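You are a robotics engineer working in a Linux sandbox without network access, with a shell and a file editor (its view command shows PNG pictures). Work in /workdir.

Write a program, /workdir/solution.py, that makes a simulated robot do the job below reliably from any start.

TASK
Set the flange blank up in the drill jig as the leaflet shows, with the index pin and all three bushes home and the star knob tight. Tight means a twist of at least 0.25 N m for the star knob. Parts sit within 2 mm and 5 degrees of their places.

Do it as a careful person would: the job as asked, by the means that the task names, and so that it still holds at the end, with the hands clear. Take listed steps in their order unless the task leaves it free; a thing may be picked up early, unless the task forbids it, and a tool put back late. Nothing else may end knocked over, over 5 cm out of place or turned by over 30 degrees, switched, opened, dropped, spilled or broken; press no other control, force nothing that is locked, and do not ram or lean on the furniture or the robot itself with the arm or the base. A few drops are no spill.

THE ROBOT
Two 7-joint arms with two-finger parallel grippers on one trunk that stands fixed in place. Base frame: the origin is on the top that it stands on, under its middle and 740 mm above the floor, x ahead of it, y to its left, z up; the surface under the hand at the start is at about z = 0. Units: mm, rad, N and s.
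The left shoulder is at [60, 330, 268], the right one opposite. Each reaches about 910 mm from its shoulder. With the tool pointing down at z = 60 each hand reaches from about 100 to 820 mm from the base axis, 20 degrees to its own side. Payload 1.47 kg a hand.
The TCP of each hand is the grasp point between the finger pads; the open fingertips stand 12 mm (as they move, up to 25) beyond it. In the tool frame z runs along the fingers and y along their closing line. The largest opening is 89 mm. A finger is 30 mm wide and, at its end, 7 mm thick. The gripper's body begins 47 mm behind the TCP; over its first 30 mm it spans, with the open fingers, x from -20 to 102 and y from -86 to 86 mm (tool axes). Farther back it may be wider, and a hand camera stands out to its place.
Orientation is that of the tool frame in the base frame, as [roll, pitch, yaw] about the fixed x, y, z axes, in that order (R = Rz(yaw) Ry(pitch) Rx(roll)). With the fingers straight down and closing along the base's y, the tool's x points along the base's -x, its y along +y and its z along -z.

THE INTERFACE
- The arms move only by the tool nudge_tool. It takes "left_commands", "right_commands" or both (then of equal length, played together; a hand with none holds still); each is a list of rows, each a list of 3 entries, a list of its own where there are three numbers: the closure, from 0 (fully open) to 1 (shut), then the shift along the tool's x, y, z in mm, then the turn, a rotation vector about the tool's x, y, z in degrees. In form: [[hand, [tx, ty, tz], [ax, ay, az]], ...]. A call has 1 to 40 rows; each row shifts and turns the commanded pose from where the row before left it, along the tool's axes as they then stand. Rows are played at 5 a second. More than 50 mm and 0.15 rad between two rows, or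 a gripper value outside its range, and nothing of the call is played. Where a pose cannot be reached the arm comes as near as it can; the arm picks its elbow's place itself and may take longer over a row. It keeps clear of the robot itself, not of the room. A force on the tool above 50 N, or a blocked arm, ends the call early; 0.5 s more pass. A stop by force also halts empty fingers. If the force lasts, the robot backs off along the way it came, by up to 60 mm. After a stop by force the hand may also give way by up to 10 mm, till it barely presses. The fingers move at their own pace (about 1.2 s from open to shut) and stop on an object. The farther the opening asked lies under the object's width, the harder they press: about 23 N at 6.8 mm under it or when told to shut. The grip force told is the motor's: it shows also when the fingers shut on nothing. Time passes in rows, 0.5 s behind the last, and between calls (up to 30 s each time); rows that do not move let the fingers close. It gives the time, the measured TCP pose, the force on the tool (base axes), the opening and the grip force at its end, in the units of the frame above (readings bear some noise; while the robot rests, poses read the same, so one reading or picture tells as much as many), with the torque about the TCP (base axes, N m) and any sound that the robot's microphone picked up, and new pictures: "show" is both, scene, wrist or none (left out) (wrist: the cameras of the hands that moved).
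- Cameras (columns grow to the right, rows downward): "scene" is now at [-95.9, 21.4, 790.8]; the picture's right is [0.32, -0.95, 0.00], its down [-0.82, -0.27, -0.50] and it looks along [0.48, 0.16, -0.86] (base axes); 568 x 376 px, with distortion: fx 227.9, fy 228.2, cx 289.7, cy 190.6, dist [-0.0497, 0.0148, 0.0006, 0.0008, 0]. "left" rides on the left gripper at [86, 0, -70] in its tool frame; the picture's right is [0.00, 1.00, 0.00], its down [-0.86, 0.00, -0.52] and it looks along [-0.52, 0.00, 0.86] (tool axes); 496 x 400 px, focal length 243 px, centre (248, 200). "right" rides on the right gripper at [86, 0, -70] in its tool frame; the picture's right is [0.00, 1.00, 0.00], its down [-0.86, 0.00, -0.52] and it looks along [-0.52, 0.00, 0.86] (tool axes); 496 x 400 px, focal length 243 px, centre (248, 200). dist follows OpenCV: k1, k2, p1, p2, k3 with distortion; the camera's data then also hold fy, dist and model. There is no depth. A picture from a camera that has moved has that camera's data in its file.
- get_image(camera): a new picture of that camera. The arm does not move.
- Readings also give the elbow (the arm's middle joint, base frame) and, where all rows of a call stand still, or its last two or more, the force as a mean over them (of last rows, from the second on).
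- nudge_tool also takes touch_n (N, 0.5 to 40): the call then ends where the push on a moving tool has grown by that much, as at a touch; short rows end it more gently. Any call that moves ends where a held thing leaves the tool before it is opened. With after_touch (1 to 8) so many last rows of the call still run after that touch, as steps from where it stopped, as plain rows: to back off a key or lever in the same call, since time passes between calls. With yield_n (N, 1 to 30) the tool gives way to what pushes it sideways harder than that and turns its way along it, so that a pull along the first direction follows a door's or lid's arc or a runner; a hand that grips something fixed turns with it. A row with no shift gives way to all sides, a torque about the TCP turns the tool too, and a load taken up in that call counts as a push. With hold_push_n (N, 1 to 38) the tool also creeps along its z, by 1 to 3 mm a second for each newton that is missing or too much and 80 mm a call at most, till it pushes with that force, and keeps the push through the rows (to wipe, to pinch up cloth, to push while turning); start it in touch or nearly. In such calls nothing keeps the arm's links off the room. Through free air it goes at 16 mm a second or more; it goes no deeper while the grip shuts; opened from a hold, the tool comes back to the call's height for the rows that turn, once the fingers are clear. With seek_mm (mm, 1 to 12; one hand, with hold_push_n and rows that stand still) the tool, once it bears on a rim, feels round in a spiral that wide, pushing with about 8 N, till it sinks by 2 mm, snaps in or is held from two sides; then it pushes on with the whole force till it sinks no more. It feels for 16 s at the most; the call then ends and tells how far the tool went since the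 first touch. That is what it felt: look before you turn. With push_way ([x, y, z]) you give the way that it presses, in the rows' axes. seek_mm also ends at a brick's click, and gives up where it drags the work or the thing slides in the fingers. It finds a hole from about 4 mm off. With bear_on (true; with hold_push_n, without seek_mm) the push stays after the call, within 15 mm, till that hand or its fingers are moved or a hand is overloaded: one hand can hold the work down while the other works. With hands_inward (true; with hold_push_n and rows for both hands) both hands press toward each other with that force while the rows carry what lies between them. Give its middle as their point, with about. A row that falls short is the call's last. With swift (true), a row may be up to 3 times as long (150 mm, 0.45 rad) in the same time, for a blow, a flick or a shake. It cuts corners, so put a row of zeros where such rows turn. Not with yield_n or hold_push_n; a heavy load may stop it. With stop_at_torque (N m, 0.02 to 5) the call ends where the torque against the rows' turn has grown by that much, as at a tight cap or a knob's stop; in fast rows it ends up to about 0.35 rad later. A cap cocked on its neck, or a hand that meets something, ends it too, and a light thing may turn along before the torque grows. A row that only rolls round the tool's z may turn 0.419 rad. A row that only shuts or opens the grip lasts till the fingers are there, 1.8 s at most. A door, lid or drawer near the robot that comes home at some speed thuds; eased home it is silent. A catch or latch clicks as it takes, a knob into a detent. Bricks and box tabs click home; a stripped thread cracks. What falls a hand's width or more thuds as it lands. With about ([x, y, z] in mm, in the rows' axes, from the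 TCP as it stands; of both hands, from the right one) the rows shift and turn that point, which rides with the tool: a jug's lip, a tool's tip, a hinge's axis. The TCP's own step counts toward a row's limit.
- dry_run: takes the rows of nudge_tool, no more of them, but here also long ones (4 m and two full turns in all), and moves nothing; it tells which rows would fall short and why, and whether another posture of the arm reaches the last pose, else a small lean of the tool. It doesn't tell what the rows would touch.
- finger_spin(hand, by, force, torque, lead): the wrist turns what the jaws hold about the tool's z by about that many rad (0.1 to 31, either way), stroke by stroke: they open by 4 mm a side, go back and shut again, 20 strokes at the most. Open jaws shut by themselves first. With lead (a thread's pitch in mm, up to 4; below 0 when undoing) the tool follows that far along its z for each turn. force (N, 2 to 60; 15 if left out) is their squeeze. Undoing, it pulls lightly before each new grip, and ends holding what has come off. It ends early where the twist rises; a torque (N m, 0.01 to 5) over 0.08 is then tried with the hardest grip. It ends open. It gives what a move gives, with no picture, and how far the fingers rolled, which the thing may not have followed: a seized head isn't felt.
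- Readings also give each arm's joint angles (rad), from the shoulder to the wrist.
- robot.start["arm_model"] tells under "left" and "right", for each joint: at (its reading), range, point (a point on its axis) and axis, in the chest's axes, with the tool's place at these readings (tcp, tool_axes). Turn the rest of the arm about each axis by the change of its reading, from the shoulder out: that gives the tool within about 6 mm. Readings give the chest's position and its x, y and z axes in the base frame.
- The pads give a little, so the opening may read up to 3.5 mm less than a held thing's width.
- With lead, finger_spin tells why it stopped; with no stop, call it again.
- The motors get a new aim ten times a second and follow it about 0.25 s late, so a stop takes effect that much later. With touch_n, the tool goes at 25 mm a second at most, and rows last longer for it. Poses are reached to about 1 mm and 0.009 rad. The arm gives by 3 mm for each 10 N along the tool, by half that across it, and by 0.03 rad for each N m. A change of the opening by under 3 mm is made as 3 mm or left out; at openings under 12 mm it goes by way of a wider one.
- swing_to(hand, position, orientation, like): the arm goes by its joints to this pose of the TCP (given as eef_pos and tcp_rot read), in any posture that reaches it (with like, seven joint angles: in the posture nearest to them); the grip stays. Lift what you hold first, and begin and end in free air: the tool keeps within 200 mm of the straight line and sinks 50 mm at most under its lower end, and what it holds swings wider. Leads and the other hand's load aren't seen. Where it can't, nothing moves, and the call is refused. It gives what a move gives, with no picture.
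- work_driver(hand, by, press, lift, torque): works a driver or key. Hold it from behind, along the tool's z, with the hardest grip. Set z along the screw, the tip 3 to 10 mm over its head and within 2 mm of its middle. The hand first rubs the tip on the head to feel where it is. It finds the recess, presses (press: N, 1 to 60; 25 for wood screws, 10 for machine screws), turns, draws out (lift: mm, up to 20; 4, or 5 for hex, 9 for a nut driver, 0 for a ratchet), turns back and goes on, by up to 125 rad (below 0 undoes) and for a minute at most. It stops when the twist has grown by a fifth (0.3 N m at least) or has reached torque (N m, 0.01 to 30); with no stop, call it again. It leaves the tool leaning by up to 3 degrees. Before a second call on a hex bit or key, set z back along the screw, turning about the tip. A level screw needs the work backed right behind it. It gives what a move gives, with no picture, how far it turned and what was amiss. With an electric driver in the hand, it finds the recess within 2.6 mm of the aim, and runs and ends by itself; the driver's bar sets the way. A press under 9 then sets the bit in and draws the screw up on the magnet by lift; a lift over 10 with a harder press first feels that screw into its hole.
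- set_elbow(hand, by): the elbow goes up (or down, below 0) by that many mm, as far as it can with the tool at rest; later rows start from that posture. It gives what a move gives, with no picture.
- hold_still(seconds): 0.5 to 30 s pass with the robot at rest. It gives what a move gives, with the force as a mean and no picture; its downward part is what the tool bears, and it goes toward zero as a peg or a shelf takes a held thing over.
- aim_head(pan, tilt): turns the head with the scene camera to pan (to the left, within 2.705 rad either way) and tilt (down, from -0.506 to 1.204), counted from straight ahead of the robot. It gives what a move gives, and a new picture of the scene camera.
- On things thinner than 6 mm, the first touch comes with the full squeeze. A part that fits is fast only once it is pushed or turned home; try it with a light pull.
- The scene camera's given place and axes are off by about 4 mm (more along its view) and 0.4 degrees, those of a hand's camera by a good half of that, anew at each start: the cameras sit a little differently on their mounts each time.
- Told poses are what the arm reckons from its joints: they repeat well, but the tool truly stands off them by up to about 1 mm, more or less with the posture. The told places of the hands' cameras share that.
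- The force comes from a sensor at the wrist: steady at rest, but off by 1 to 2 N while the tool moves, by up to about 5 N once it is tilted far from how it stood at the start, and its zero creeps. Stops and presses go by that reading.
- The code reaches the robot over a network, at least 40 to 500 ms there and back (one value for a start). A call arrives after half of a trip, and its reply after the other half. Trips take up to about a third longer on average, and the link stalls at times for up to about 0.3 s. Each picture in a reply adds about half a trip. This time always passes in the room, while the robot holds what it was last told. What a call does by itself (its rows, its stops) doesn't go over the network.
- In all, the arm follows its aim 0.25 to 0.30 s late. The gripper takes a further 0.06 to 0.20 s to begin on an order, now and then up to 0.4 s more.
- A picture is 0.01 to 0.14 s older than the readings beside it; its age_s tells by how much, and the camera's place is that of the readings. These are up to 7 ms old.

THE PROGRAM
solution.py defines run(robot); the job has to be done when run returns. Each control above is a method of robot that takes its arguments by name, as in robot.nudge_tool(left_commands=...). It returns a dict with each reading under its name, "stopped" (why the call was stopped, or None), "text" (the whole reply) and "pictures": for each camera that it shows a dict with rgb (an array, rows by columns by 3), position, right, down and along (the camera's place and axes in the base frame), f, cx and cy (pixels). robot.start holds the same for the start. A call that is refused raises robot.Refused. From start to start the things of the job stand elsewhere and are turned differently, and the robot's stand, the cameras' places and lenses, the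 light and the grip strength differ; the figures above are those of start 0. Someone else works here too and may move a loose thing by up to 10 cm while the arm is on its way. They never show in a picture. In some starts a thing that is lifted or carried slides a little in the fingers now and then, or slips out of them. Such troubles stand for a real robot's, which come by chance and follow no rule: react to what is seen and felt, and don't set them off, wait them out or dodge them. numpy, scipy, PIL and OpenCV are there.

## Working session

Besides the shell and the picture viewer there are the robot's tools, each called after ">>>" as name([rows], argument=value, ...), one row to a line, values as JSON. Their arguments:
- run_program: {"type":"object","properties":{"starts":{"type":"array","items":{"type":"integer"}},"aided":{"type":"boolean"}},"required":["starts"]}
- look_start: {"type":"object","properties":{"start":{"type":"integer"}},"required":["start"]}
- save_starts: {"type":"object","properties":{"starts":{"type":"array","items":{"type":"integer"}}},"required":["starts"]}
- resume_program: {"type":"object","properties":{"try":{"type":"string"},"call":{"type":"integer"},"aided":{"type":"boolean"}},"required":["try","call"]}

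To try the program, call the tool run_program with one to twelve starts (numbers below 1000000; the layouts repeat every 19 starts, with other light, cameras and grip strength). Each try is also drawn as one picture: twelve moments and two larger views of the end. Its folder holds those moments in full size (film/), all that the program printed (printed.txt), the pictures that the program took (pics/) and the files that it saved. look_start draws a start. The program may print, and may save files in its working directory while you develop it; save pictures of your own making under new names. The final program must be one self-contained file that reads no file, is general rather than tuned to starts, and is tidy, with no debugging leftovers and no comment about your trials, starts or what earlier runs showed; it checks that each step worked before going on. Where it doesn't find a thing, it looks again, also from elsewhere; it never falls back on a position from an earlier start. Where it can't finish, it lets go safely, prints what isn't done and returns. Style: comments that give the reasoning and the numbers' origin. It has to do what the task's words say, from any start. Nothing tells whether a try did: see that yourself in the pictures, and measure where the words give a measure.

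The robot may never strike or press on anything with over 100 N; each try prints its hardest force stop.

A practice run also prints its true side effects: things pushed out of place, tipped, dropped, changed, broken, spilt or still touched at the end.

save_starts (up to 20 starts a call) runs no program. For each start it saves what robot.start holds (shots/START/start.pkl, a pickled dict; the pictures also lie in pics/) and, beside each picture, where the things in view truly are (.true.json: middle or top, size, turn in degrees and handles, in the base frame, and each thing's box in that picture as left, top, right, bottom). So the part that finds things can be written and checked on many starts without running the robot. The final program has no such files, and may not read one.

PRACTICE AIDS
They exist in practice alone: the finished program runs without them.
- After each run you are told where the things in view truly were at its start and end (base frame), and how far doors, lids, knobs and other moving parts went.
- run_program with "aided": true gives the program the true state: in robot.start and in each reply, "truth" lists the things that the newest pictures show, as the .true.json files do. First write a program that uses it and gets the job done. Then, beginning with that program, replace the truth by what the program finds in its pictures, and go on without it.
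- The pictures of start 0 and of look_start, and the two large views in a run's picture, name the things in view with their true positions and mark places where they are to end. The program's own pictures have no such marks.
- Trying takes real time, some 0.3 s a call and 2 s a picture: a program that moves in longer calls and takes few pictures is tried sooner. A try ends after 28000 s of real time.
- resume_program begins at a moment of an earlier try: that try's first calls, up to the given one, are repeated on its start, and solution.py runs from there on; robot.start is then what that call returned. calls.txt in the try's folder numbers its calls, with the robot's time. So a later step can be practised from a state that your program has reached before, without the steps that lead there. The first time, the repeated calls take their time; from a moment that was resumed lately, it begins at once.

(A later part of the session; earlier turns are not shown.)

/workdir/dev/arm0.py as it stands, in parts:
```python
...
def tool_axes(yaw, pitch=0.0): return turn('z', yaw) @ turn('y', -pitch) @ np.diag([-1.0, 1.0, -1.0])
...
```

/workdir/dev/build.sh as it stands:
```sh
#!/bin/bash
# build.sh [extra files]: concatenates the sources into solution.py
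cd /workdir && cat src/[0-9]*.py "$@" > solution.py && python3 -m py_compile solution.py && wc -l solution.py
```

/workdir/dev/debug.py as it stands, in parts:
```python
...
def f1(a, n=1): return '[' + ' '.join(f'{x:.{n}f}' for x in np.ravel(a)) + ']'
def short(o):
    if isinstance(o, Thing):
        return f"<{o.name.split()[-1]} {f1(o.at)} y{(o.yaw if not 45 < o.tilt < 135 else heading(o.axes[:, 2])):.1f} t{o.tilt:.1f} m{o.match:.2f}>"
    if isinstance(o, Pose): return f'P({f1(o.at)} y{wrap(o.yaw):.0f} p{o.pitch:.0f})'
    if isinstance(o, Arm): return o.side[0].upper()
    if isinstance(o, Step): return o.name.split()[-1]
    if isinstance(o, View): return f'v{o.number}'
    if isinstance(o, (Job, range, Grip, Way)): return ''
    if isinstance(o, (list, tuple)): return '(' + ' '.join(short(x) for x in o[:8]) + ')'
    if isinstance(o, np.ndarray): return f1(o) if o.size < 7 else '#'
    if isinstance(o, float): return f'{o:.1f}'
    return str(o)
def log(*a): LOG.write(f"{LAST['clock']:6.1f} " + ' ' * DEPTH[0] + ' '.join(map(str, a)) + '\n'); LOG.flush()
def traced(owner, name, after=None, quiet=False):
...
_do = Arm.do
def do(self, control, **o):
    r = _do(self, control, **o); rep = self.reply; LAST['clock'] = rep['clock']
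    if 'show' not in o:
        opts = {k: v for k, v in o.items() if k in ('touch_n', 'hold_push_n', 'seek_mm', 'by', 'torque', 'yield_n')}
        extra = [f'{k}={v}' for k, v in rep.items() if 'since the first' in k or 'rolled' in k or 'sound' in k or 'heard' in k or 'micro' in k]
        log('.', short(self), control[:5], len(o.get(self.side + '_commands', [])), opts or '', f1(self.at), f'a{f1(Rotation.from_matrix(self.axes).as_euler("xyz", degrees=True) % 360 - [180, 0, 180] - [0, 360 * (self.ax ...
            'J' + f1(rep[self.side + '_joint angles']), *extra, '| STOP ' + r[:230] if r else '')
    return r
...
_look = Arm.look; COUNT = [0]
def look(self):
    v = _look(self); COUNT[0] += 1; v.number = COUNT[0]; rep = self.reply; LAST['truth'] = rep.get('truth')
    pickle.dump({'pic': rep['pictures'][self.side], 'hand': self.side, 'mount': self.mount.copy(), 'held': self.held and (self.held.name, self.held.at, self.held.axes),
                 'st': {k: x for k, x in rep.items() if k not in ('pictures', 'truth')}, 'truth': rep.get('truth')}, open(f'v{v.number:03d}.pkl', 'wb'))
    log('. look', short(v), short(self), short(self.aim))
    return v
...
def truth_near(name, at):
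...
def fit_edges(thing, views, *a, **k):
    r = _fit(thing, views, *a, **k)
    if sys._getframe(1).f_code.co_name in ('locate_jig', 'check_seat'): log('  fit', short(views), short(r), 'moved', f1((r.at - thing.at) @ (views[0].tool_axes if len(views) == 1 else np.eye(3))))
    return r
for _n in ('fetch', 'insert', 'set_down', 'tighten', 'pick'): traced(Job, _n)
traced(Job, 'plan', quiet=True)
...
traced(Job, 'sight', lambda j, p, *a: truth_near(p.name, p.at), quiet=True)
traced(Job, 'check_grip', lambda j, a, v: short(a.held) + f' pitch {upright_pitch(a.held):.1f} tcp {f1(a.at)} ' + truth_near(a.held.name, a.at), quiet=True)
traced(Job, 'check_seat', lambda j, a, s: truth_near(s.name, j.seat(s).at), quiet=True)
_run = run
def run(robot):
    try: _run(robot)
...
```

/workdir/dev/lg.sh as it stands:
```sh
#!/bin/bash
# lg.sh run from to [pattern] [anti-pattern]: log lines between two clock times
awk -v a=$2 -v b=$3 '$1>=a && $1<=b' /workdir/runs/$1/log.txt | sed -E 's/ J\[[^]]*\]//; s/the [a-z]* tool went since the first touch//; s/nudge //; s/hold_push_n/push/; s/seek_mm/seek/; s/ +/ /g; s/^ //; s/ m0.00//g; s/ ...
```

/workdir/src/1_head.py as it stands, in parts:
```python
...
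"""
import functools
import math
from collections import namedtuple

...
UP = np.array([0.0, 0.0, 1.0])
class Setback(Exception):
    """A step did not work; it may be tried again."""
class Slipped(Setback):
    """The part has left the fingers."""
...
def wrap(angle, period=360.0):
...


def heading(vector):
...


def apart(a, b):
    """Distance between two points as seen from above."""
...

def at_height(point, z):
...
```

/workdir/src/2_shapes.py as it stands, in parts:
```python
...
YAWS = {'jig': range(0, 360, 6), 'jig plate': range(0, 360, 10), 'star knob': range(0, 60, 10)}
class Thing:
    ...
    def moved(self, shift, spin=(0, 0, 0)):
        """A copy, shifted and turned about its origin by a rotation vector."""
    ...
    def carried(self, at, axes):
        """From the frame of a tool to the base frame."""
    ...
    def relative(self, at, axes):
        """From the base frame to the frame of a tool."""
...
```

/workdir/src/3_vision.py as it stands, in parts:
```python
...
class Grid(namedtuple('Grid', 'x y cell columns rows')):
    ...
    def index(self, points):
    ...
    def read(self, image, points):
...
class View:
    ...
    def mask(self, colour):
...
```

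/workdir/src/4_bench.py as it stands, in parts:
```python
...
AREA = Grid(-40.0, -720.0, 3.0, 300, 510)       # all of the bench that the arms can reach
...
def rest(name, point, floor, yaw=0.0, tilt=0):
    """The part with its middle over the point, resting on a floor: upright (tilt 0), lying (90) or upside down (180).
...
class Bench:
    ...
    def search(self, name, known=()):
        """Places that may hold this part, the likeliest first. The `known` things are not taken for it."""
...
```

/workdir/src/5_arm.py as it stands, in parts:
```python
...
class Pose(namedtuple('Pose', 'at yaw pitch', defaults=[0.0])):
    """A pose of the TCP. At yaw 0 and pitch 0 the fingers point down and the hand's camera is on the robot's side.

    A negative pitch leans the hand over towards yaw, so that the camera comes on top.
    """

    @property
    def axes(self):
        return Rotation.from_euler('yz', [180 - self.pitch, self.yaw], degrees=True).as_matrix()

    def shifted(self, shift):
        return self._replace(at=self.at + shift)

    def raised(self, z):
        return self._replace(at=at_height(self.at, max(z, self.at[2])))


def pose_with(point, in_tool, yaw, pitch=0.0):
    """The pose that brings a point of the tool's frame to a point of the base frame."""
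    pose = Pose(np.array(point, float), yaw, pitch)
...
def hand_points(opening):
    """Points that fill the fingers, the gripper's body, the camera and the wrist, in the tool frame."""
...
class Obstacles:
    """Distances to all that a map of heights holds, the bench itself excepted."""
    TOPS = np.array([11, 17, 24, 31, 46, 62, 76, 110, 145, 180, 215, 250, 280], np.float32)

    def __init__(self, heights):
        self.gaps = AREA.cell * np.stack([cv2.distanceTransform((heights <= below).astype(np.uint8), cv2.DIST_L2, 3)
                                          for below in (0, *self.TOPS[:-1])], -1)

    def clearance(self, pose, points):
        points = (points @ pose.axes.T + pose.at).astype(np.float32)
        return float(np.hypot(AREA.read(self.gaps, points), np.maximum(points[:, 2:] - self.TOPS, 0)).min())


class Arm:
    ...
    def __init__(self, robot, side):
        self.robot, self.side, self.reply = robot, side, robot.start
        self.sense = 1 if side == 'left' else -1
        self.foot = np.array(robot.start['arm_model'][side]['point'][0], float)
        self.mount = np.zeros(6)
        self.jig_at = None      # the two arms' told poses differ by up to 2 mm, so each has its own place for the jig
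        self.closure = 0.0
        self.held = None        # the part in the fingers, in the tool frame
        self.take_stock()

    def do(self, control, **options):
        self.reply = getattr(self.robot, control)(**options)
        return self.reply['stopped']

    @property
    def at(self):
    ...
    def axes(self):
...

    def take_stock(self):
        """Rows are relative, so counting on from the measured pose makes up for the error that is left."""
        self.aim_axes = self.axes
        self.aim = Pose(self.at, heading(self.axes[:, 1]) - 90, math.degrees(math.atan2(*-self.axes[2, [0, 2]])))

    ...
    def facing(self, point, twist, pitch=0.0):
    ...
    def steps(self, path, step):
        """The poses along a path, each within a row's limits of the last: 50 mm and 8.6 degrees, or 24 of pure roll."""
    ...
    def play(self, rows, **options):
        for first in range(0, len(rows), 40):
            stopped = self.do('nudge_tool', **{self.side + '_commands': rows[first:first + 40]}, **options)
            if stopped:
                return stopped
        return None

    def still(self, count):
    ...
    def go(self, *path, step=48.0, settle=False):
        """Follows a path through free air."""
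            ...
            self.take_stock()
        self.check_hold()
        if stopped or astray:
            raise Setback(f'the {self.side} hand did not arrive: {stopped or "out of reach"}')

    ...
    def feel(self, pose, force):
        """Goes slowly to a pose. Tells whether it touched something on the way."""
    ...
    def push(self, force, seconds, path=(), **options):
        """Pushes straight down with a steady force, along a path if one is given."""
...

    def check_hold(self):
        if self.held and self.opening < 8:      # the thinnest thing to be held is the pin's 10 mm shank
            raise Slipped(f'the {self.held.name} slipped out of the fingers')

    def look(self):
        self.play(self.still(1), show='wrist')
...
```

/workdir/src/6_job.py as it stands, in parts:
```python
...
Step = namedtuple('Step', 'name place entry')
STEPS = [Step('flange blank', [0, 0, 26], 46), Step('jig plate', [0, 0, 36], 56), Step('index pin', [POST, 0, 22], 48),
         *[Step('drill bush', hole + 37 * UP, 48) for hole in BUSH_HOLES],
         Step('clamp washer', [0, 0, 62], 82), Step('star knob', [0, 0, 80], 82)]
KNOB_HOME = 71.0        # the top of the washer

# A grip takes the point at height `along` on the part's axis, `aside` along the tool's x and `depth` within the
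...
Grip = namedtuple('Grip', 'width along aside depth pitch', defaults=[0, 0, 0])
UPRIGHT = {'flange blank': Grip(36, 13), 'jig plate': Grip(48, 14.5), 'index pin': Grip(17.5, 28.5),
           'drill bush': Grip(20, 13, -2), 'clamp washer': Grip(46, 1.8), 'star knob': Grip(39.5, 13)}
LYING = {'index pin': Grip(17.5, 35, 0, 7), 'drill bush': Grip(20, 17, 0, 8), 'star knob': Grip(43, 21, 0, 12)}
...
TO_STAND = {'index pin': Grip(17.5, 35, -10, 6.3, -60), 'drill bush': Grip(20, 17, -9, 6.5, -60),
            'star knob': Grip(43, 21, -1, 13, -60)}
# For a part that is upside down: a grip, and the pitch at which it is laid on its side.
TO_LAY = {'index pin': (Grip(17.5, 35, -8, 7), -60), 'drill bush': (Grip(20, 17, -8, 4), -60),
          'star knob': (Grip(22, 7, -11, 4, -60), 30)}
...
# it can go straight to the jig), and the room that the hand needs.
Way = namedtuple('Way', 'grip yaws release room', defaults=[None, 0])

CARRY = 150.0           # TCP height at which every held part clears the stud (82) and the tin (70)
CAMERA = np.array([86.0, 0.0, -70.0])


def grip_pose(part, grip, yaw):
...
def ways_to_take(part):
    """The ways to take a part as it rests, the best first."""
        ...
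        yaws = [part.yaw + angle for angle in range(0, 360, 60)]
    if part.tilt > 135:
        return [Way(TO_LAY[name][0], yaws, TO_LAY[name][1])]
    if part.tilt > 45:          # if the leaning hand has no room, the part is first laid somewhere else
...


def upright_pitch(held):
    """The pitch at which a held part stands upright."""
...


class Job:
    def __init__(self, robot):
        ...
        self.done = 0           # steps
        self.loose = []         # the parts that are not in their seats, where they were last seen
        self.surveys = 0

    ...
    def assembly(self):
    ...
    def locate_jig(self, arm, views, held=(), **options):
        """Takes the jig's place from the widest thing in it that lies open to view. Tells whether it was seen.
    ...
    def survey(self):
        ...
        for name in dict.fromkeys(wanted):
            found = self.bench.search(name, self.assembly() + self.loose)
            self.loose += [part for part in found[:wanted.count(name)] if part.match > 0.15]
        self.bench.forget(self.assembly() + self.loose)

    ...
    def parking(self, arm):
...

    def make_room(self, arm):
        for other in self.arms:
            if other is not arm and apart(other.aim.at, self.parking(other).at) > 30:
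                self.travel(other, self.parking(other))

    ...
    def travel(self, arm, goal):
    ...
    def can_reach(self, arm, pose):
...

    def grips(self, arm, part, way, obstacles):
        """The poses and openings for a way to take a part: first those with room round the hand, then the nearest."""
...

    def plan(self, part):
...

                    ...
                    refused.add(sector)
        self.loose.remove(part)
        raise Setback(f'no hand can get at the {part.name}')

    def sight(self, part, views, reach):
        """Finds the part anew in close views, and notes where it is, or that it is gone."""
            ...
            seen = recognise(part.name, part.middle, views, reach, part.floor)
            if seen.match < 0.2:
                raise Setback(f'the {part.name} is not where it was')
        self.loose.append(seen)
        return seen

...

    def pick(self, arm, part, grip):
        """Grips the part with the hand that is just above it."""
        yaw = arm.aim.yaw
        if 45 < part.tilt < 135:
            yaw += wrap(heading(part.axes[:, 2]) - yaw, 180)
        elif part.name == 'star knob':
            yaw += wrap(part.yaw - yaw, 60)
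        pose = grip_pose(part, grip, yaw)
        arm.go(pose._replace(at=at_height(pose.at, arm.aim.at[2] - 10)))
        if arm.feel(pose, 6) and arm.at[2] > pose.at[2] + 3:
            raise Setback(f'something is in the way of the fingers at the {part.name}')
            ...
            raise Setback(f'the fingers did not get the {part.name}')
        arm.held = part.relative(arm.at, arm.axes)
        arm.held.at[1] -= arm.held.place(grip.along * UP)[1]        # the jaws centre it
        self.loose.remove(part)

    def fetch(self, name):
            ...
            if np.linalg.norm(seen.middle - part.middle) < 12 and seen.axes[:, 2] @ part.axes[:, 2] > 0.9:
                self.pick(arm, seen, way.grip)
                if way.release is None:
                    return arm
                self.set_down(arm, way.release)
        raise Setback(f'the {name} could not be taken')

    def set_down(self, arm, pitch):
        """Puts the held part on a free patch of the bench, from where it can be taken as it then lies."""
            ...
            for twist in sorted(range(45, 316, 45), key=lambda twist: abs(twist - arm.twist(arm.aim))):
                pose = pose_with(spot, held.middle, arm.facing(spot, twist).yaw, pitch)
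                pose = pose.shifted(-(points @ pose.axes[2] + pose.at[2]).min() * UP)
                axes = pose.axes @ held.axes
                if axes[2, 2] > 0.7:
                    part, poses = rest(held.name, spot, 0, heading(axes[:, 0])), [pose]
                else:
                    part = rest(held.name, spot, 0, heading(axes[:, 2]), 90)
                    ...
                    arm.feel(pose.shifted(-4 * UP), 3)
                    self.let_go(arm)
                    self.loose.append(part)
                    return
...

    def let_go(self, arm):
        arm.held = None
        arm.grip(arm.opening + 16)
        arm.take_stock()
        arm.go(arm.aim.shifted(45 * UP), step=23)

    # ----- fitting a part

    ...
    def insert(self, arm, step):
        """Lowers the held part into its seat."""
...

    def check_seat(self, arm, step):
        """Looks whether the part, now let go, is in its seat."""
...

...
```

```bash
cd /workdir && cp -r src dev/src_bak1 && python3 - <<'E'
import re
def sub(path, old, new):
    s=open(path).read(); assert s.count(old)==1, (path, old[:60], s.count(old)); open(path,'w').write(s.replace(old,new))
A='src/5_arm.py'; J='src/6_job.py'
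sub(A,'''    """Distances to all that a map of heights holds, the bench itself excepted."""''','''    """Distances to all that a map of heights holds, the bench itself excepted; they are negative inside a thing."""''')
sub(A,'''        self.gaps = AREA.cell * np.stack([cv2.distanceTransform((heights <= below).astype(np.uint8), cv2.DIST_L2, 3)
                                          for below in (0, *self.TOPS[:-1])], -1)
''','''        def depth(mask):
            return AREA.cell * cv2.distanceTransform(mask.astype(np.uint8), cv2.DIST_L2, 3).clip(0, 999)

        self.gaps = np.stack([depth(heights <= z) - depth(heights > z) for z in (0, *self.TOPS[:-1])], -1)
''')
sub(A,'''        return float(np.hypot(AREA.read(self.gaps, points), np.maximum(points[:, 2:] - self.TOPS, 0)).min())
''','''        beside, above = AREA.read(self.gaps, points), points[:, 2:] - self.TOPS
        return float(np.where(above > 0, np.hypot(np.maximum(beside, 0), above), beside).min())
''')
sub(A,'''        self.reply = getattr(self.robot, control)(**options)
        return self.reply['stopped']
''','''        """Calls a control. Returns why it stopped early, or an empty string."""
        self.reply = getattr(self.robot, control)(**options)
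        stopped = self.reply['stopped'] or ''
        if self.held and ('left the tool' in stopped or self.opening < 8):     # no grip is narrower than 14 mm
            lost, self.held = self.held, None
            self.take_stock()
            raise Slipped(f'the {lost.name} slipped out of the fingers')
        return stopped
''')
sub(A,'''    def take_stock(self):''','''    @property
    def pull(self):
        """The force that draws the tool down."""
        return -self.reply[self.side + '_force'][2]

    def take_stock(self):''')
sub(A,'''                return stopped
        return None
''','''                return stopped
        return ''
''')
s=open(A).read()
s=s.replace('''    def check_hold(self):
        if self.held and self.opening < 8:      # the thinnest thing to be held is the pin's 10 mm shank
            raise Slipped(f'the {self.held.name} slipped out of the fingers')

''','').replace('        self.check_hold()\n','')
open(A,'w').write(s)

sub(J,'''KNOB_HOME = 71.0        # the top of the washer
''','''KNOB_HOME = Step('star knob', [0, 0, 71], 82)       # screwed down on the washer
''')
sub(J,"'drill bush': (Grip(20, 17, -8, 4), -60),","'drill bush': (Grip(14, 5, -8, 3.5), -60),")
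sub(J,"defaults=[None, 0])","defaults=[None, 3])")
s=open(J).read()
a=s.index("    if part.tilt > 135:\n        return [Way(TO_LAY"); b=s.index("def upright_pitch")
s=s[:a]+'''    if part.tilt < 45:
        ways, grips = [Way(UPRIGHT[name], yaws)], [(UPRIGHT[name], yaws)]
    elif part.tilt > 135:
        grip, release = TO_LAY[name]
        ways, grips = [Way(grip, yaws, release)], [(grip, yaws)]
    else:
        way, length = heading(part.axes[:, 2]), part.shape.height
        by_its_ends = LYING[name]._replace(width=length, along=length / 2)
        ways = [Way(TO_STAND[name], [way], 30, room=5)]
        grips = [(LYING[name], [way, way + 180]), (by_its_ends, [way + 90, way - 90])]
    # The other ways only move it to where there is more room. Close to an arm's foot, the hand has to lean for that.
    for pitch in (0, 20, -20, 30, -35):
        for grip, yaws in grips:
            if pitch and (name not in LYING or part.tilt > 45):     # low grips are made 6 mm from the lower corner
                depth = grip.depth - 6 * math.tan(math.radians(abs(pitch)))
                grip = grip._replace(aside=math.copysign(9, pitch), depth=depth)
            ways.append(Way(grip._replace(pitch=pitch), yaws, pitch))
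    return ways


'''+s[b:]
a=s.index("    def grips(self, arm, part, way, obstacles):"); b=s.index("    def sight(")
s=s[:a]+'''    def grips(self, arm, part, way, obstacles, slack):
        """The poses and openings for a way to take a part: first those with room round the hand, then the nearest."""
        options = []
        for pose in [grip_pose(part, way.grip, yaw) for yaw in way.yaws]:
            poses = [pose]
            if part.name == 'jig plate' and way.release is None:    # the grip also settles the hand's yaw in the jig
                poses.append(Pose(self.jig.at, pose.yaw + self.jig.yaw - part.yaw))
            if not all(map(arm.may_reach, poses)) or any(pose.is_near(other) for other in self.failed):
                continue
            turning = np.abs(np.diff([arm.twist(each) for each in [arm.aim, *poses]])).sum()
            for spare in (22, 12):
                points = hand_points(way.grip.width + spare)
                room = obstacles.clearance(pose, points)
                # Only the last 25 mm are gone by feel, so the hand must be clear above them.
                if room >= way.room - slack and obstacles.clearance(pose.shifted(25 * UP), points) > 0:
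                    options.append((min(room, 12) + spare / 4 - turning / 100, pose, way.grip.width + spare))
        return [option[1:] for option in sorted(options, key=lambda option: -option[0])]

    def plan(self, part):
        """Chooses the arm, the way, the pose and the opening with which to take a part."""
        def effort(arm):        # within 450 mm of both, the arm that is out already does it
            return max(apart(part.at, arm.foot), 450) + 60 * self.parked(arm)

        obstacles = self.obstacles(but=part)
        # The map errs on the safe side by up to three cells, so where it shows no room the fingers may still find some.
        for slack, arm, way in itertools.product((0, 9), sorted(self.arms, key=effort), ways_to_take(part)):
            refused = set()
            for pose, opening in self.grips(arm, part, way, obstacles, slack):
                self.make_room(arm)
                sector = arm.twist(pose) // 30      # a dry run takes time, and its neighbours would fare alike
                if sector not in refused and self.can_reach(arm, pose):
                    return arm, way, pose, opening
                refused.add(sector)
        self.loose.remove(part)
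        raise Setback(f'no hand can get at the {part.name}')

'''+s[b:]
a=s.index("    def check_seat(self, arm, step):")
s=s[:a]+'''    def start_thread(self, arm):
        """Gives the knob its first half turn under a light push, and tries with a light pull whether it has caught."""
        foot = arm.held.carried(arm.at, arm.axes).at
        arm.push(4, 0.4, [pose_with(foot, arm.held.at, arm.aim.yaw - angle) for angle in range(21, 211, 21)])
        arm.go(arm.aim.shifted(3.5 * UP), step=1.2, settle=True)    # the arm gives by 0.3 mm a newton: a pull of 7 N
        if arm.pull < 3:
            raise Setback('the star knob has not caught the thread')

    def look_at_seat(self, arm, step):
        """The part as it shows in or above its seat, or None. If it does not show, the hand looks from the side too."""
        for swing in (0, 70, 70):
            if swing:
                twist = arm.twist(arm.aim)
                self.travel(arm, arm.facing(arm.aim.raised(CARRY).at, twist + (swing if twist < 260 else -2 * swing)))
            view = arm.look()
            if self.done > 1:       # the pin draws the plate round
                self.locate_jig(arm, [view], [self.seat(step)])
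            guesses = [self.seat(step)]
            if step.name == 'star knob':
                guesses = [guesses[0].moved(z * UP, yaw * UP) for z in (0, 4, 8) for yaw in YAWS[step.name]]
            others = [thing for thing in self.assembly() if thing.name != 'star knob']
            fits = [fit_edges(guess, [view], [UP, view.tool_axes[:, 1]], guess.spins, others) for guess in guesses]
            seen = max(fits, key=lambda fit: fit.match)
            if seen.match > 0.4:
                return seen
        return None

    def is_home(self, seen, step):
        seat = self.seat(step)
        askew = abs(wrap(seen.yaw - seat.yaw)) if step.name == 'jig plate' else 0
        return np.linalg.norm(seen.at - seat.at) < 2 and askew < 2.5

    def fit(self, step):
        """Does one of the leaflet's steps."""
        arm = self.fetch(step.name)
        try:
            self.insert(arm, step)
        except Slipped:
            if apart(arm.at, self.seat(step).at) > 20 or step.name == 'star knob':
                raise       # right above its seat, though, a part may well have dropped into it
        if step.name == 'star knob':
            self.start_thread(arm)
            arm.let_go()
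            return
        arm.let_go()
        seen = self.look_at_seat(arm, step)
        if not seen or not self.is_home(seen, step):
            self.loose.append(seen or self.seat(step))
            raise Setback(f'the {step.name} is not home')

    def tighten(self):
        """Runs the knob down its 9 mm of thread, six turns of 1.5 mm, and tightens it with twice the twist asked for."""
        arm = min(self.arms, key=lambda arm: apart(arm.at, self.jig.at))
        arm.closure = 1 - 60 / 89
        # With the fingertips at this height the pads are on the lobes, wherever on the thread the knob is.
        pose = grip_pose(self.seat(KNOB_HOME), Grip(40, 17), arm.facing(self.jig.at, 180).yaw)
        self.travel(arm, pose.shifted(30 * UP))
        if arm.feel(pose, 6):
            raise Setback('something is in the way of the fingers at the star knob')
        for _ in range(3):      # a call's 20 strokes make two and a half turns
            stopped = arm.do('finger_spin', hand=arm.side, by=20, force=20, torque=0.5, lead=1.5)
            if stopped:
                break
        arm.let_go()
        seen = self.look_at_seat(arm, KNOB_HOME)
        if not seen or not self.is_home(seen, KNOB_HOME):
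            raise Setback('the star knob is not down on the washer')
        if 'rose to the torque' not in stopped:
            raise Setback(f'the star knob is not tight: {stopped or "it still turns"}')
        self.tight = True

    # ----- the whole job

    def recover(self):
        """Leaves both hands empty and off the bench."""
        for arm in self.arms:
            arm.take_stock()
            if arm.held:
                self.set_down(arm, upright_pitch(arm.held))
            if arm.aim.at[2] < CARRY - 5:
                arm.let_go()
                arm.go(arm.aim.raised(CARRY))

    def attempt(self, action, *arguments):
        """Tells whether an action worked; if not, prints why."""
        try:
            action(*arguments)
        except (Setback, self.robot.Refused) as setback:
            print(f'Setback: {setback}.')
            if isinstance(setback, Slipped):
                self.loose = []     # a falling part bounces, and may knock others about: all is surveyed anew
            return False
        return True

    def advance(self):
        self.recover()
        if self.done < len(STEPS):
            self.fit(STEPS[self.done])
            self.done += 1
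        else:
            self.tighten()

    def withdraw(self, arm):
        arm.take_stock()
        if arm.held:        # no free patch was found for it, so it is lowered on to what is below
            arm.feel(Pose(at_height(arm.at, 20), arm.aim.yaw, arm.aim.pitch), 3)
            arm.let_go()
        self.travel(arm, self.parking(arm))

    def work(self):
        for arm in self.arms:
            self.attempt(arm.unfold, self.parking(arm))
        while not self.tight and any(self.attempt(self.advance) for _ in range(ATTEMPTS)):
            pass
        self.attempt(self.recover)
        for arm in self.arms:
            self.attempt(self.withdraw, arm)


def run(robot):
    job = Job(robot)
    job.work()
    for step in STEPS[job.done:]:
        print(f'Not done: the {step.name} is not fitted.')
    print('The jig is set up and the star knob is tight.' if job.tight else 'Not done: the star knob is not tight.')
'''
open(J,'w').write(s)
sub(J,'''    def let_go(self, arm):
        arm.held = None
        arm.grip(arm.opening + 16)
        arm.take_stock()
        arm.go(arm.aim.shifted(45 * UP), step=23)

''','')
sub(J,"                    self.let_go(arm)\n                    self.loose.append(part)","                    arm.let_go()\n                    self.loose.append(part)")
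sub(A,'''    def look(self):''','''    def let_go(self):
        """Opens the fingers, by 8 mm a side if they are shut, and lifts them clear."""
        self.held = None
        self.grip(self.opening + 16 * (self.closure == 1))
        self.take_stock()
        self.go(self.aim.shifted(45 * UP), step=23)

    def look(self):''')
sub(A,'''    def raised(self, z):
        return self._replace(at=at_height(self.at, max(z, self.at[2])))
''','''    def raised(self, z):
        return self._replace(at=at_height(self.at, max(z, self.at[2])))

    def is_near(self, other):
        return apart(self.at, other.at) < 8 and math.hypot(wrap(self.yaw - other.yaw), self.pitch - other.pitch) < 10
''')
sub(J,'''        self.loose = []         # the parts that are not in their seats, where they were last seen
''','''        self.tight = False
        self.loose = []         # the parts that are not in their seats, where they were last seen
        self.missed = []        # the places where a close look did not show the part that was expected
        self.failed = []        # the grips that did not work since the last survey
''')
sub(J,'''        self.loose = []
        wanted =''','''        self.loose, self.failed = [], []
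        wanted =''')
sub(J,'''            found = self.bench.search(name, self.assembly() + self.loose)
            self.loose += [part for part in found[:wanted.count(name)] if part.match > 0.15]
''','''            found = [part for part in self.bench.search(name, self.assembly() + self.loose) if part.match > 0.15]
            found.sort(key=lambda part: any(apart(part.middle, place) < 15 for place in self.missed))
            self.loose += found[:wanted.count(name)]
''')
sub(J,'''            if seen.match < 0.2:
''','''            if seen.match < 0.2:
                self.missed.append(part.middle)
''')
sub(J,'''    def make_room(self, arm):
        for other in self.arms:
            if other is not arm and apart(other.aim.at, self.parking(other).at) > 30:
''','''    def parked(self, arm):
        return apart(arm.aim.at, self.parking(arm).at) < 30

    def make_room(self, arm):
        for other in self.arms:
            if other is not arm and not self.parked(other):
''')
sub(J,"yaw += wrap(heading(part.axes[:, 2]) - yaw, 180)","yaw += wrap(heading(part.axes[:, 2]) - yaw, 90)")
sub(J,'''        pose = grip_pose(part, grip, yaw)
        arm.go(pose._replace''','''        pose = grip_pose(part, grip, yaw)
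        self.failed.append(pose)        # until it has worked
        arm.go(pose._replace''')
sub(J,'''        self.loose.remove(part)

    def fetch''','''        self.loose.remove(part)
        self.failed.pop()

    def fetch''')
sub(J,'''                if axes[2, 2] > 0.7:
                    part, poses = rest(held.name, spot, 0, heading(axes[:, 0])), [pose]
''','''                if abs(axes[2, 2]) > 0.7:
                    part, poses = rest(held.name, spot, 0, heading(axes[:, 1]) - 90, 180 * (axes[2, 2] < 0)), [pose]
''')
sub(J,"CAMERA = np.array([86.0, 0.0, -70.0])\n","CAMERA = np.array([86.0, 0.0, -70.0])       # in the tool frame\nATTEMPTS = 10           # for each step\n")
sub('src/1_head.py','import functools\n','import functools\nimport itertools\n')
D='dev/debug.py'
sub(D,"('locate_jig', 'check_seat')","('locate_jig',)")
sub(D,"traced(Job, 'check_seat', lambda j, a, s: truth_near(s.name, j.seat(s).at), quiet=True)","traced(Job, 'look_at_seat', lambda j, a, s: 'seat' + f1(j.seat(s).at) + truth_near(s.name, j.seat(s).at), quiet=True)")
sub(D,"('fetch', 'insert', 'set_down', 'tighten', 'pick')","('fetch', 'insert', 'set_down', 'tighten', 'pick', 'start_thread')")
sub(D,"_run = run\n","traced(Job, 'fit', quiet=True); traced(Job, 'advance', quiet=True)\n_run = run\n")
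sub(D,"    r = _do(self, control, **o); rep = self.reply; LAST['clock'] = rep['clock']\n","""    try: r = _do(self, control, **o)
    except Slipped:
        LAST['clock'] = self.reply['clock']; log('. SLIP', short(self), f1(self.at), f'w{self.opening}', self.reply['stopped']); raise
    rep = self.reply; LAST['clock'] = rep['clock']
""")
E
grep -n "let_go\|check_hold\|check_seat" src/*.py | cut -c1-110; dev/build.sh dev/debug.py; grep -n "ge(21" src/6_job.py | head -2; sed -n 205,216p runs/017_start25/calls.txt | cut -c1-100
```

```text
src/5_arm.py:181:    def let_go(self):
src/6_job.py:311:                    arm.let_go()
src/6_job.py:412:            arm.let_go()
src/6_job.py:414:        arm.let_go()
src/6_job.py:433:        arm.let_go()
src/6_job.py:450:                arm.let_go()
src/6_job.py:476:            arm.let_go()
1378 solution.py
373:        arm.push(4, 0.4, [pose_with(foot, arm.held.at, arm.aim.yaw - angle) for angle in range(21, 211, 21)])
205 334.8 s nudge_tool
206 335.6 s nudge_tool
207 337.0 s nudge_tool
208 337.7 s nudge_tool
209 338.8 s nudge_tool
210 340.7 s nudge_tool
211 342.6 s nudge_tool
212 345.2 s nudge_tool
213 346.0 s nudge_tool
214 347.4 s nudge_tool
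215 349.4 s nudge_tool
216 356.4 s nudge_tool
```

```bash
cd /workdir && cat > dev/ed.py <<'E'
A='/workdir/src/5_arm.py'; J='/workdir/src/6_job.py'; B='/workdir/src/4_bench.py'; V='/workdir/src/3_vision.py'; S='/workdir/src/2_shapes.py'; H='/workdir/src/1_head.py'; D='/workdir/dev/debug.py'
def sub(path, old, new):
    s=open(path).read(); assert s.count(old)==1, (path, old[:70], s.count(old)); open(path,'w').write(s.replace(old,new))
def between(path, a, b, new):
    s=open(path).read(); i=s.index(a); j=s.index(b,i) if b else len(s); open(path,'w').write(s[:i]+new+s[j:])
E
python3 - <<'E'
exec(open('/workdir/dev/ed.py').read())
sub(J,'''                self.set_down(arm, upright_pitch(arm.held))
            if arm.aim.at[2] < CARRY - 5:
                arm.let_go()
''','''                self.set_down(arm)
            elif arm.closure == 1:
                arm.let_go()
            if arm.aim.at[2] < CARRY - 5:
''')
between(J,"def upright_pitch","class Job:","")
sub(J,"def pick(self, arm, part, grip):","def pick(self, arm, part, way):")
sub(J,"        yaw = arm.aim.yaw\n        if 45","        yaw, grip = arm.aim.yaw, way.grip\n        if 45")
sub(J,"        arm.held = part.relative(arm.at, arm.axes)\n","        arm.held, arm.release = part.relative(arm.at, arm.axes), way.release or 0\n")
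sub(J,"self.pick(arm, seen, way.grip)","self.pick(arm, seen, way)")
sub(J,"self.set_down(arm, way.release)","self.set_down(arm)")
sub(J,"def set_down(self, arm, pitch):","def set_down(self, arm):")
sub(J,"arm.facing(spot, twist).yaw, pitch)","arm.facing(spot, twist).yaw, arm.release)")
sub(A,"        self.held = None        # the part in the fingers, in the tool frame\n","        self.held = None        # the part in the fingers, in the tool frame\n        self.release = 0        # the pitch at which it can be put down\n")
sub(D," + f' pitch {upright_pitch(a.held):.1f} tcp"," + f' tcp")
sub(D,"    if isinstance(o, (Job, range, Grip, Way)): return ''\n","    if isinstance(o, Way): return f'W(w{o.grip.width} p{o.grip.pitch} r{o.release})'\n    if isinstance(o, (Job, range, Grip)): return ''\n")
E
dev/build.sh dev/debug.py
```

```text
1376 solution.py
```

>>> run_program(starts=[38,55,49,42], aided=true)

```text
start 38: the program ran to its end; ended at 1123 s after 643 calls; force stops 7, the hardest at 75 N; side effects: none; picture: runs/018_start38/film.png
truly, at the start (base frame, mm): flange blank middle [253.0, 158.0, 15.0], turned -47.0 degrees; jig plate middle [443.0, 390.0, 13.0], turned -25.0 degrees; drill bush middle [584.0, -144.0, 12.0], turned 88.0 degrees; drill bush middle [495.0, -13.0, 10.0], turned 91.0 degrees; drill bush middle [200.0, -3.0, 12.0], turned -114.0 degrees; index pin middle [498.0, 77.0, 22.0], turned 100.0 degrees; clamp washer middle [480.0, 189.0, 5.0], turned 124.0 degrees; star knob middle [250.0, -93.0, 14.0], turned 124.0 degrees; flange jig leaflet middle [668.0, 189.0, 133.0], turned -87.0 degrees; bush block middle [441.0, -77.0, 11.0], turned -88.0 degrees
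truly, at the end (base frame, mm): jig plate middle [390.0, 133.0, 49.0], turned -89.0 degrees; drill bush middle [389.0, 189.0, 48.0], turned -167.0 degrees; drill bush middle [356.0, 130.0, 48.0], turned 78.0 degrees; index pin middle [390.0, 76.0, 44.0], turned -110.0 degrees; clamp washer middle [391.0, 150.0, 67.0], turned 124.0 degrees; star knob middle [390.0, 150.0, 93.0], turned -108.0 degrees
Setback: the star knob has not caught the thread.
Setback: the right hand did not arrive: stopped in row 2 (right hand): the force on the tool passed its limit at 70 N (the readings are from after the stop); the commanded pose is now the measured one.
Setback: the right hand did not arrive: stopped in row 3 (right hand): the force on the tool passed its limit at 74 N (the readings are from after the stop); the commanded pose is now the measured one.
Setback: the right hand did not arrive: stopped in row 3 (right hand): the force on the tool passed its limit at 66 N (the readings are from after the stop); the commanded pose is now the measured one.
Setback: the right hand did not arrive: stopped in row 3 (right hand): the force on the tool passed its limit at 75 N (the readings are from after the stop); the commanded pose is now the measured one.
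Setback: the right hand did not arrive: stopped in row 3 (right hand): the force on the tool passed its limit at 56 N (the readings are from after the stop); the commanded pose is now the measured one.
Setback: the right hand did not arrive: stopped in row 3 (right hand): the force on the tool passed its limit at 63 N (the readings are from after the stop); the commanded pose is now the measured one.
Setback: the star knob slipped out of the fingers.
Setback: the star knob could not be taken.
Setback: the star knob could not be taken.
Not done: the star knob is not fitted.
Not done: the star knob is not tight.
clock 1122.6

start 55: the program ran to its end; ended at 3796 s after 1806 calls; force stops 0; side effects: none; picture: runs/018_start55/film.png
truly, at the start (base frame, mm): flange blank middle [542.0, 573.0, 15.0], turned 64.0 degrees; jig plate middle [353.0, 391.0, 13.0], turned 100.0 degrees; drill bush middle [517.0, 150.0, 12.0], turned -91.0 degrees; drill bush middle [284.0, -116.0, 12.0], turned -174.0 degrees; drill bush middle [560.0, -267.0, 12.0], turned -53.0 degrees; index pin middle [348.0, 30.0, 22.0], turned -42.0 degrees; clamp washer middle [218.0, 32.0, 5.0], turned 18.0 degrees; star knob middle [564.0, -164.0, 14.0], turned -92.0 degrees; bush block middle [460.0, -70.0, 11.0], turned -90.0 degrees; flange jig leaflet middle [653.0, 253.0, 133.0], turned -82.0 degrees; sealed tin middle [700.0, -330.0, 35.0], turned -102.0 degrees
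truly, at the end (base frame, mm): flange blank middle [390.0, 200.0, 41.0], turned 19.0 degrees; jig plate middle [390.0, 184.0, 49.0], turned -90.0 degrees; drill bush middle [517.0, 150.0, 12.0], turned -91.0 degrees; drill bush middle [284.0, -116.0, 12.0], turned -174.0 degrees; drill bush middle [560.0, -267.0, 12.0], turned -53.0 degrees; index pin middle [390.0, 126.0, 44.0], turned 35.0 degrees; clamp washer middle [218.0, 32.0, 5.0], turned 18.0 degrees; star knob middle [564.0, -164.0, 14.0], turned -92.0 degrees
Setback: the index pin is not home.
Setback: no hand can get at the index pin.
Setback: the index pin could not be taken.
Setback: the index pin could not be taken.
Setback: the index pin could not be taken.
Setback: the index pin could not be taken.
Setback: the index pin could not be taken.
Setback: the index pin could not be taken.
Setback: the index pin could not be taken.
Setback: the index pin could not be taken.
Not done: the index pin is not fitted.
Not done: the drill bush is not fitted.
Not done: the drill bush is not fitted.
Not done: the drill bush is not fitted.
Not done: the clamp washer is not fitted.
Not done: the star knob is not fitted.
Not done: the star knob is not tight.
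clock 3795.9

start 49: the program ran to its end; ended at 494 s after 193 calls; force stops 0; side effects: none; picture: runs/018_start49/film.png
truly, at the start (base frame, mm): flange blank middle [274.0, 479.0, 15.0], turned -41.0 degrees; jig plate middle [433.0, 437.0, 13.0], turned -90.0 degrees; drill bush middle [494.0, -90.0, 12.0], turned -36.0 degrees; drill bush middle [482.0, 108.0, 12.0], turned 27.0 degrees; clamp washer middle [267.0, 10.0, 5.0], turned -71.0 degrees; star knob middle [247.0, 281.0, 14.0], turned -111.0 degrees; bush block middle [410.0, -70.0, 11.0], turned -90.0 degrees; flange jig leaflet middle [622.0, 210.0, 133.0], turned -91.0 degrees; sealed tin middle [650.0, -330.0, 35.0], turned -102.0 degrees; chip brush middle [638.0, 675.0, 6.0], turned -72.0 degrees
truly, at the end (base frame, mm): jig plate middle [340.0, 183.0, 49.0], turned -90.0 degrees; drill bush middle [306.0, 180.0, 48.0], turned 9.0 degrees; drill bush middle [339.0, 239.0, 48.0], turned -63.0 degrees; drill bush middle [373.0, 181.0, 48.0], turned 163.0 degrees; index pin middle [340.0, 126.0, 44.0], turned -154.0 degrees; clamp washer middle [341.0, 200.0, 66.0], turned -72.0 degrees; star knob middle [340.0, 200.0, 85.0], turned 115.0 degrees
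Setback: the star knob is not down on the washer.
The jig is set up and the star knob is tight.
clock 494.3

start 42: the program ran to its end; ended at 591 s after 252 calls; force stops 0; side effects: none; picture: runs/018_start42/film.png
truly, at the start (base frame, mm): flange blank middle [228.0, 294.0, 15.0], turned -88.0 degrees; jig plate middle [292.0, 522.0, 13.0], turned -155.0 degrees; drill bush middle [131.0, 110.0, 12.0], turned -163.0 degrees; drill bush middle [432.0, 152.0, 12.0], turned 168.0 degrees; drill bush middle [429.0, -233.0, 12.0], turned 74.0 degrees; index pin middle [171.0, -103.0, 22.0], turned 2.0 degrees; clamp washer middle [417.0, 44.0, 5.0], turned -12.0 degrees; star knob middle [112.0, -18.0, 14.0], turned -62.0 degrees; bush block middle [360.0, -120.0, 11.0], turned -90.0 degrees; flange jig leaflet middle [576.0, 130.0, 133.0], turned -89.0 degrees
truly, at the end (base frame, mm): jig plate middle [290.0, 133.0, 49.0], turned -90.0 degrees; drill bush middle [257.0, 130.0, 48.0], turned 64.0 degrees; drill bush middle [290.0, 189.0, 48.0], turned 64.0 degrees; drill bush middle [324.0, 130.0, 48.0], turned 75.0 degrees; index pin middle [290.0, 76.0, 44.0], turned -57.0 degrees; clamp washer middle [291.0, 150.0, 66.0], turned -11.0 degrees; star knob middle [290.0, 150.0, 85.0], turned -18.0 degrees; chip brush middle [588.0, 625.0, 6.0], turned -72.0 degrees
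Setback: the flange blank slipped out of the fingers.
Setback: the jig plate does not go in.
The jig is set up and the star knob is tight.
clock 591.2
```

```bash
cd /workdir; for r in 38 49 42; do echo == $r; T=$(grep "> start_thread" runs/018_start$r/log.txt | head -1 | awk '{print $1}'); W=150 N=7 dev/lg.sh 018_start$r $(python3 -c "print($T-3)") 9999; done; echo == 55; T=$(grep "> insert . pin" runs/018_start55/log.txt | head -1 | awk '{print $1}'); W=170 N=20 dev/lg.sh 018_start55 $T 9999
```

```text
== 38
306.4 . R 3 [390.9 149.3 122.8] w39.2 F[0.3 -0.1 -0.3] 
308.4 . R 7 {push: 8, yield_n: 2} [391.8 149.1 117.0] a[-0.2 -0.3 -24.7] w39.2 F[0.4 -0.7 6.0] 
308.4 > start_thread R
315.4 . R 32 {push: 4} [389.7 150.7 116.2] a[0.0 0.1 125.9] w39.2 F[-3.0 1.7 2.5] 
317.0 . R 5 [389.8 150.7 116.2] w39.2 F[-4.0 3.5 -2.0] 
317.0 !! start_thread the star knob has not caught the thread
317.0 > set_down R
== 49
304.2 . L 3 [339.2 199.4 122.9] w39.2 F[-0.6 -0.1 -0.1] 
306.2 . L 7 {push: 8, yield_n: 2} [339.8 198.9 116.3] a[0.1 0.1 -105.0] w39.2 F[-1.9 1.0 7.5] 
306.2 > start_thread L
313.3 . L 32 {push: 4} [340.6 200.9 115.2] a[-0.1 0.2 45.3] w39.2 F[-2.3 6.2 3.0] 
315.0 . L 5 [340.6 200.9 115.2] w39.2 F[1.3 4.7 -4.1] 
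316.6 . L 1 [340.6 200.9 115.1] w54.9 F[-0.6 0.2 0.2] 
317.7 . L 2 [341.1 198.6 164.6] w54.9 F[-0.4 -0.1 -0.2] 
== 42
422.9 . L 3 [291.2 149.5 124.9] w39.3 F[-0.2 0.0 -0.8] 
425.0 . L 7 {push: 8, yield_n: 2} [289.7 149.5 116.9] a[0.3 0.0 -117.6] w39.3 F[-2.2 -0.2 7.1] 
425.0 > start_thread L
432.1 . L 32 {push: 4} [291.1 150.9 115.9] a[0.4 0.1 32.5] w39.3 F[3.9 -0.1 5.1] 
433.8 . L 5 [291.0 151.0 115.9] w39.3 F[7.2 -3.8 -5.5] 
435.5 . L 1 [291.1 150.9 115.9] w55.2 F[-0.1 -0.1 -0.5] 
436.6 . L 2 [287.7 152.0 161.6] w55.2 F[-0.1 0.0 -0.5] 
== 55
```

```bash
cd /workdir && T=$(grep "> tighten" runs/018_start49/log.txt | head -1 | awk '{print $1}'); W=190 N=26 dev/lg.sh 018_start49 $T 9999; grep -h "look_at_seat" runs/018_start*/log.txt | sed -E 's/ +/ /g; s/= look_at_seat//; s/TRUE.*//; s/ t0.0//' | cut -c1-100
```

```text
317.7 . L 2 [341.1 198.6 164.6] w54.9 F[-0.4 -0.1 -0.2] 
317.7 > tighten 
321.5 . L 16 [340.4 199.6 140.6] w59.8 F[-0.4 0.1 0.3] 
323.8 . L 8 {touch_n: 6} [340.1 199.7 110.9] w59.8 F[-0.5 0.0 0.2] 
392.6 . L finge 0 {by: 20, torque: 0.5} [339.5 200.5 107.1] w61.6 F[-0.7 0.3 -0.1] fingers rolled=19.199 
464.4 . L finge 0 {by: 20, torque: 0.5} [340.0 200.4 104.4] w60.5 F[-0.5 0.3 -0.2] fingers rolled=14.8 | STOP the twist at the wrist rose to the torque asked for
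465.3 . L 1 [340.0 200.4 104.4] w60.5 F[-0.7 0.4 -0.1] 
466.3 . L 2 [340.2 200.4 149.4] w60.5 F[-0.7 0.3 0.1] 
467.2 . look v52 L P([340.2 200.4 148.9] y53 p-1)
467.2 fit (v52) <plate [339.7 198.2 36.0] y-91.9 m0.43> moved [1.4 -0.2 0.0]
467.2 = look_at_seat <knob [340.0 198.0 74.9] y-65.1 m0.56> seat[339.7 198.2 71.0]TRUE [340 200 85] y115.0 t0 
467.2 !! tighten the star knob is not down on the washer
467.2 > tighten 
471.7 . L 16 [338.9 198.3 142.1] w60.5 F[-0.5 0.4 0.1] 
474.0 . L 8 {touch_n: 6} [339.1 197.8 113.0] w60.5 F[-0.9 0.4 -0.2] 
486.7 . L finge 0 {by: 20, torque: 0.5} [340.7 199.7 113.1] w64.8 F[-0.5 0.2 -0.1] fingers rolled=0.0 | STOP the twist at the wrist rose to the torque asked for
487.6 . L 1 [340.7 199.7 113.1] w64.8 F[-0.4 0.4 -0.1] 
488.6 . L 2 [339.9 200.0 158.2] w64.8 F[-0.7 0.3 -0.5] 
489.4 . look v53 L P([340.1 199.8 158.2] y151 p0)
489.4 fit (v53) <plate [340.4 198.9 36.0] y-91.2 m0.39> moved [0.2 -0.9 -0.0]
489.4 = look_at_seat <knob [340.2 199.1 70.8] y-64.1 m0.76> seat[339.7 198.2 71.0]TRUE [340 200 85] y115.0 t0 cpu0.7
493.4 . L 13 [279.8 620.3 319.7] w64.8 F[-0.9 0.3 -0.2] 
494.3 . R 1 [279.9 -619.6 319.9] w61.2 F[0.9 -0.3 -0.1] 
494.3 END
 78.3  <blank [389.0 150.0 25.9] y-89.8 m0.97> seat[388.9 150.1 26.0]
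 101.9  <plate [388.9 149.8 36.1] y-90.3 m0.91> seat[388.9 150.1 36.0]
 127.4  <pin [389.2 75.7 22.1] y-90.2 m1.00> seat[388.9 75.7 22.0]
 175.8  <bush [389.9 189.0 37.4] y-89.1 m1.00> seat[389.8 189.0 37.0]
 202.1  <bush [424.2 130.2 37.7] y-88.1 m1.00> seat[424.8 131.4 37.0]
 270.6  <bush [357.4 130.5 37.0] y-88.8 m1.00> seat[357.7 130.0 37.0]
 291.8  <washer [391.4 150.1 62.9] y-89.6 m0.80> seat[391.4 150.3 62.0]
 161.0  <blank [289.2 150.6 26.1] y-89.8 m0.88> seat[289.2 150.6 26.0]
 218.4  <plate [289.2 150.6 35.6] y-89.9 m0.91> seat[289.2 150.6 36.0]
 244.9  <pin [289.4 75.9 22.6] y-89.0 m1.00> seat[290.5 75.9 22.0]
 274.1  <bush [289.4 190.1 36.8] y-89.8 m1.00> seat[289.5 190.1 37.0]
 324.7  <bush [324.9 129.5 37.2] y-88.4 m1.00> seat[325.5 130.5 37.0]
 352.0  <bush [257.0 130.1 37.1] y-89.6 m1.00> seat[257.1 129.8 37.0]
 384.2  <washer [289.7 150.7 62.3] y-89.9 m0.76> seat[289.8 150.6 62.0]
 586.4  <knob [289.3 151.1 70.8] y-76.0 m0.48> seat[289.8 150.6 71.0]
 88.9  <blank [340.4 199.3 26.3] y-90.0 m0.66> seat[340.4 199.3 26.0]
 112.5  <plate [340.8 199.1 36.3] y-90.0 m0.86> seat[340.4 199.3 36.0]
 134.9  <pin [340.6 125.6 21.9] y-90.1 m1.00> seat[340.6 125.6 22.0]
 169.4  <bush [340.0 238.6 36.1] y-89.7 m1.00> seat[340.2 238.6 37.0]
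 197.8  <bush [374.2 180.0 36.4] y-90.4 m1.00> seat[374.1 179.7 37.0]
 251.3  <bush [305.0 180.3 37.2] y-91.6 m1.00> seat[304.3 181.4 37.0]
 275.4  <washer [339.2 200.5 62.9] y-93.3 m0.79> seat[339.4 200.3 62.0]
 467.2  <knob [340.0 198.0 74.9] y-65.1 m0.56> seat[339.7 198.2 71.0]
 489.4  <knob [340.2 199.1 70.8] y-64.1 m0.76> seat[339.7 198.2 71.0]
 89.0  <blank [390.2 201.3 26.3] y-90.2 m1.00> seat[390.2 201.5 26.0]
 119.2  <plate [390.2 201.4 35.7] y-90.4 m0.75> seat[390.2 201.5 36.0]
 145.8  <pin [389.7 127.2 21.4] y-92.6 m0.96> seat[386.4 127.2 22.0]
```

```bash
cd /workdir && for r in 38 55 49 42; do echo -n "$r: "; grep -h " fit (v" runs/018_start$r/log.txt | head -24 | sed -E 's/.*fit \((v[0-9]+)[^)]*\) <([a-z]+) \[([-0-9.]+) ([-0-9.]+) [0-9.]+\] y([-0-9.]+) t0.0 m([0-9.]+)>.*/\1 \2 \3,\4 \5 m\6;/' | sed 's/plate //' | tr '\n' ' '; echo; done; W=170 N=16 dev/lg.sh 018_start55 136 200 . 'look v'
```

```text
38: v9 jig 388.9,150.1 -89.8 m0.67; v23 388.5,149.6 -90.2 m0.87; v24 389.1,149.7 -90.2 m0.68; v25 391.0,150.0 -90.3 m0.80; v31 390.9,150.2 -90.2 m0.84; v32 390.4,150.0 -89.1 m0.63; v35 390.7,149.6 -89.2 m0.69; v36 390.4,149.7 -88.1 m0.60; v43 390.7,150.2 -89.9 m0.66; v44 391.0,150.2 -88.8 m0.63; v47 391.3,150.0 -91.9 m0.56; v48 391.4,150.3 -89.6 m0.40; v51 391.2,149.6 -89.7 m0.43; 
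55: v9 jig 390.2,201.5 -90.2 m0.66; v23 389.8,201.1 -90.3 m0.99; v24 389.7,201.1 -92.6 m0.74; 
49: v9 jig 340.4,199.3 -90.0 m0.70; v23 340.8,198.9 -89.8 m0.84; v24 340.7,199.6 -90.1 m0.66; v27 340.6,199.6 -90.1 m0.87; v28 340.4,199.6 -89.7 m0.63; v33 340.4,199.4 -89.9 m0.68; v34 340.4,199.4 -90.4 m0.68; v35 339.0,200.1 -90.0 m0.62; v43 338.8,199.9 -91.5 m0.70; v44 338.7,199.9 -91.6 m0.61; v47 339.0,200.1 -92.6 m0.52; v48 339.4,200.3 -93.3 m0.41; v51 340.2,198.7 -92.3 m0.33; v52 339.7,198.2 -91.9 m0.43; v53 340.4,198.9 -91.2 m0.39; 
42: v9 jig 289.2,150.6 -89.8 m0.66; v38 289.1,149.7 -89.8 m1.00; v39 289.2,149.9 -89.0 m0.71; v42 289.2,151.0 -89.7 m0.99; v43 289.6,151.1 -89.8 m0.63; v44 290.6,149.8 -89.9 m0.72; v50 291.2,149.3 -89.7 m0.69; v51 291.2,149.1 -88.4 m0.60; v54 290.4,149.2 -90.3 m0.63; v55 290.7,149.6 -89.6 m0.66; v58 289.6,150.4 -89.8 m0.55; v59 289.8,150.6 -89.9 m0.41; v64 289.9,150.5 -90.3 m0.36; v65 289.6,150.4 -90.1 m0.40; 
136.2 = check_grip <pin [-0.7 0.3 53.0] y-165.2 t179.9> tcp [389.5 127.6 149.7] TRUE [390 128 118] y34.0 t1 
136.2 fit (v23) <plate [389.8 201.1 36.0] y-90.3 m0.99> moved [0.4 0.3 -0.0]
137.8 . L 3 [389.4 126.1 106.0] w17.0 F[0.1 0.0 0.2] 
141.6 . L 15 {push: 8, yield_n: 2} [389.8 125.8 75.0] a[0.2 0.1 90.0] w17.0 F[-1.4 0.6 8.2] 
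143.7 . L 1 [389.8 125.9 75.3] w33.3 F[0.0 0.4 0.3] 
144.8 . L 2 [388.6 127.3 117.4] w33.3 F[0.3 0.2 -0.4] 
145.8 fit (v24) <plate [389.7 201.1 36.0] y-92.6 m0.74> moved [-0.0 0.1 0.0]
145.8 = look_at_seat <pin [389.7 127.2 21.4] y-92.6 m0.96> seat[386.4 127.2 22.0]TRUE [390 126 44] y35.0 t0 
145.8 !! fit the index pin is not home
146.9 . L 1 [389.0 126.4 150.6] w33.3 F[0.4 0.3 0.1] 
146.9 > fetch index pin
146.9 !! plan no hand can get at the index pin
146.9 > fetch index pin
146.9 > survey 
151.2 . L 11 [248.2 593.7 300.8] w33.3 F[-0.2 0.0 -0.1] 
154.9 . L 5 [449.1 607.9 315.6] w33.3 F[0.1 0.0 -0.1] 
```

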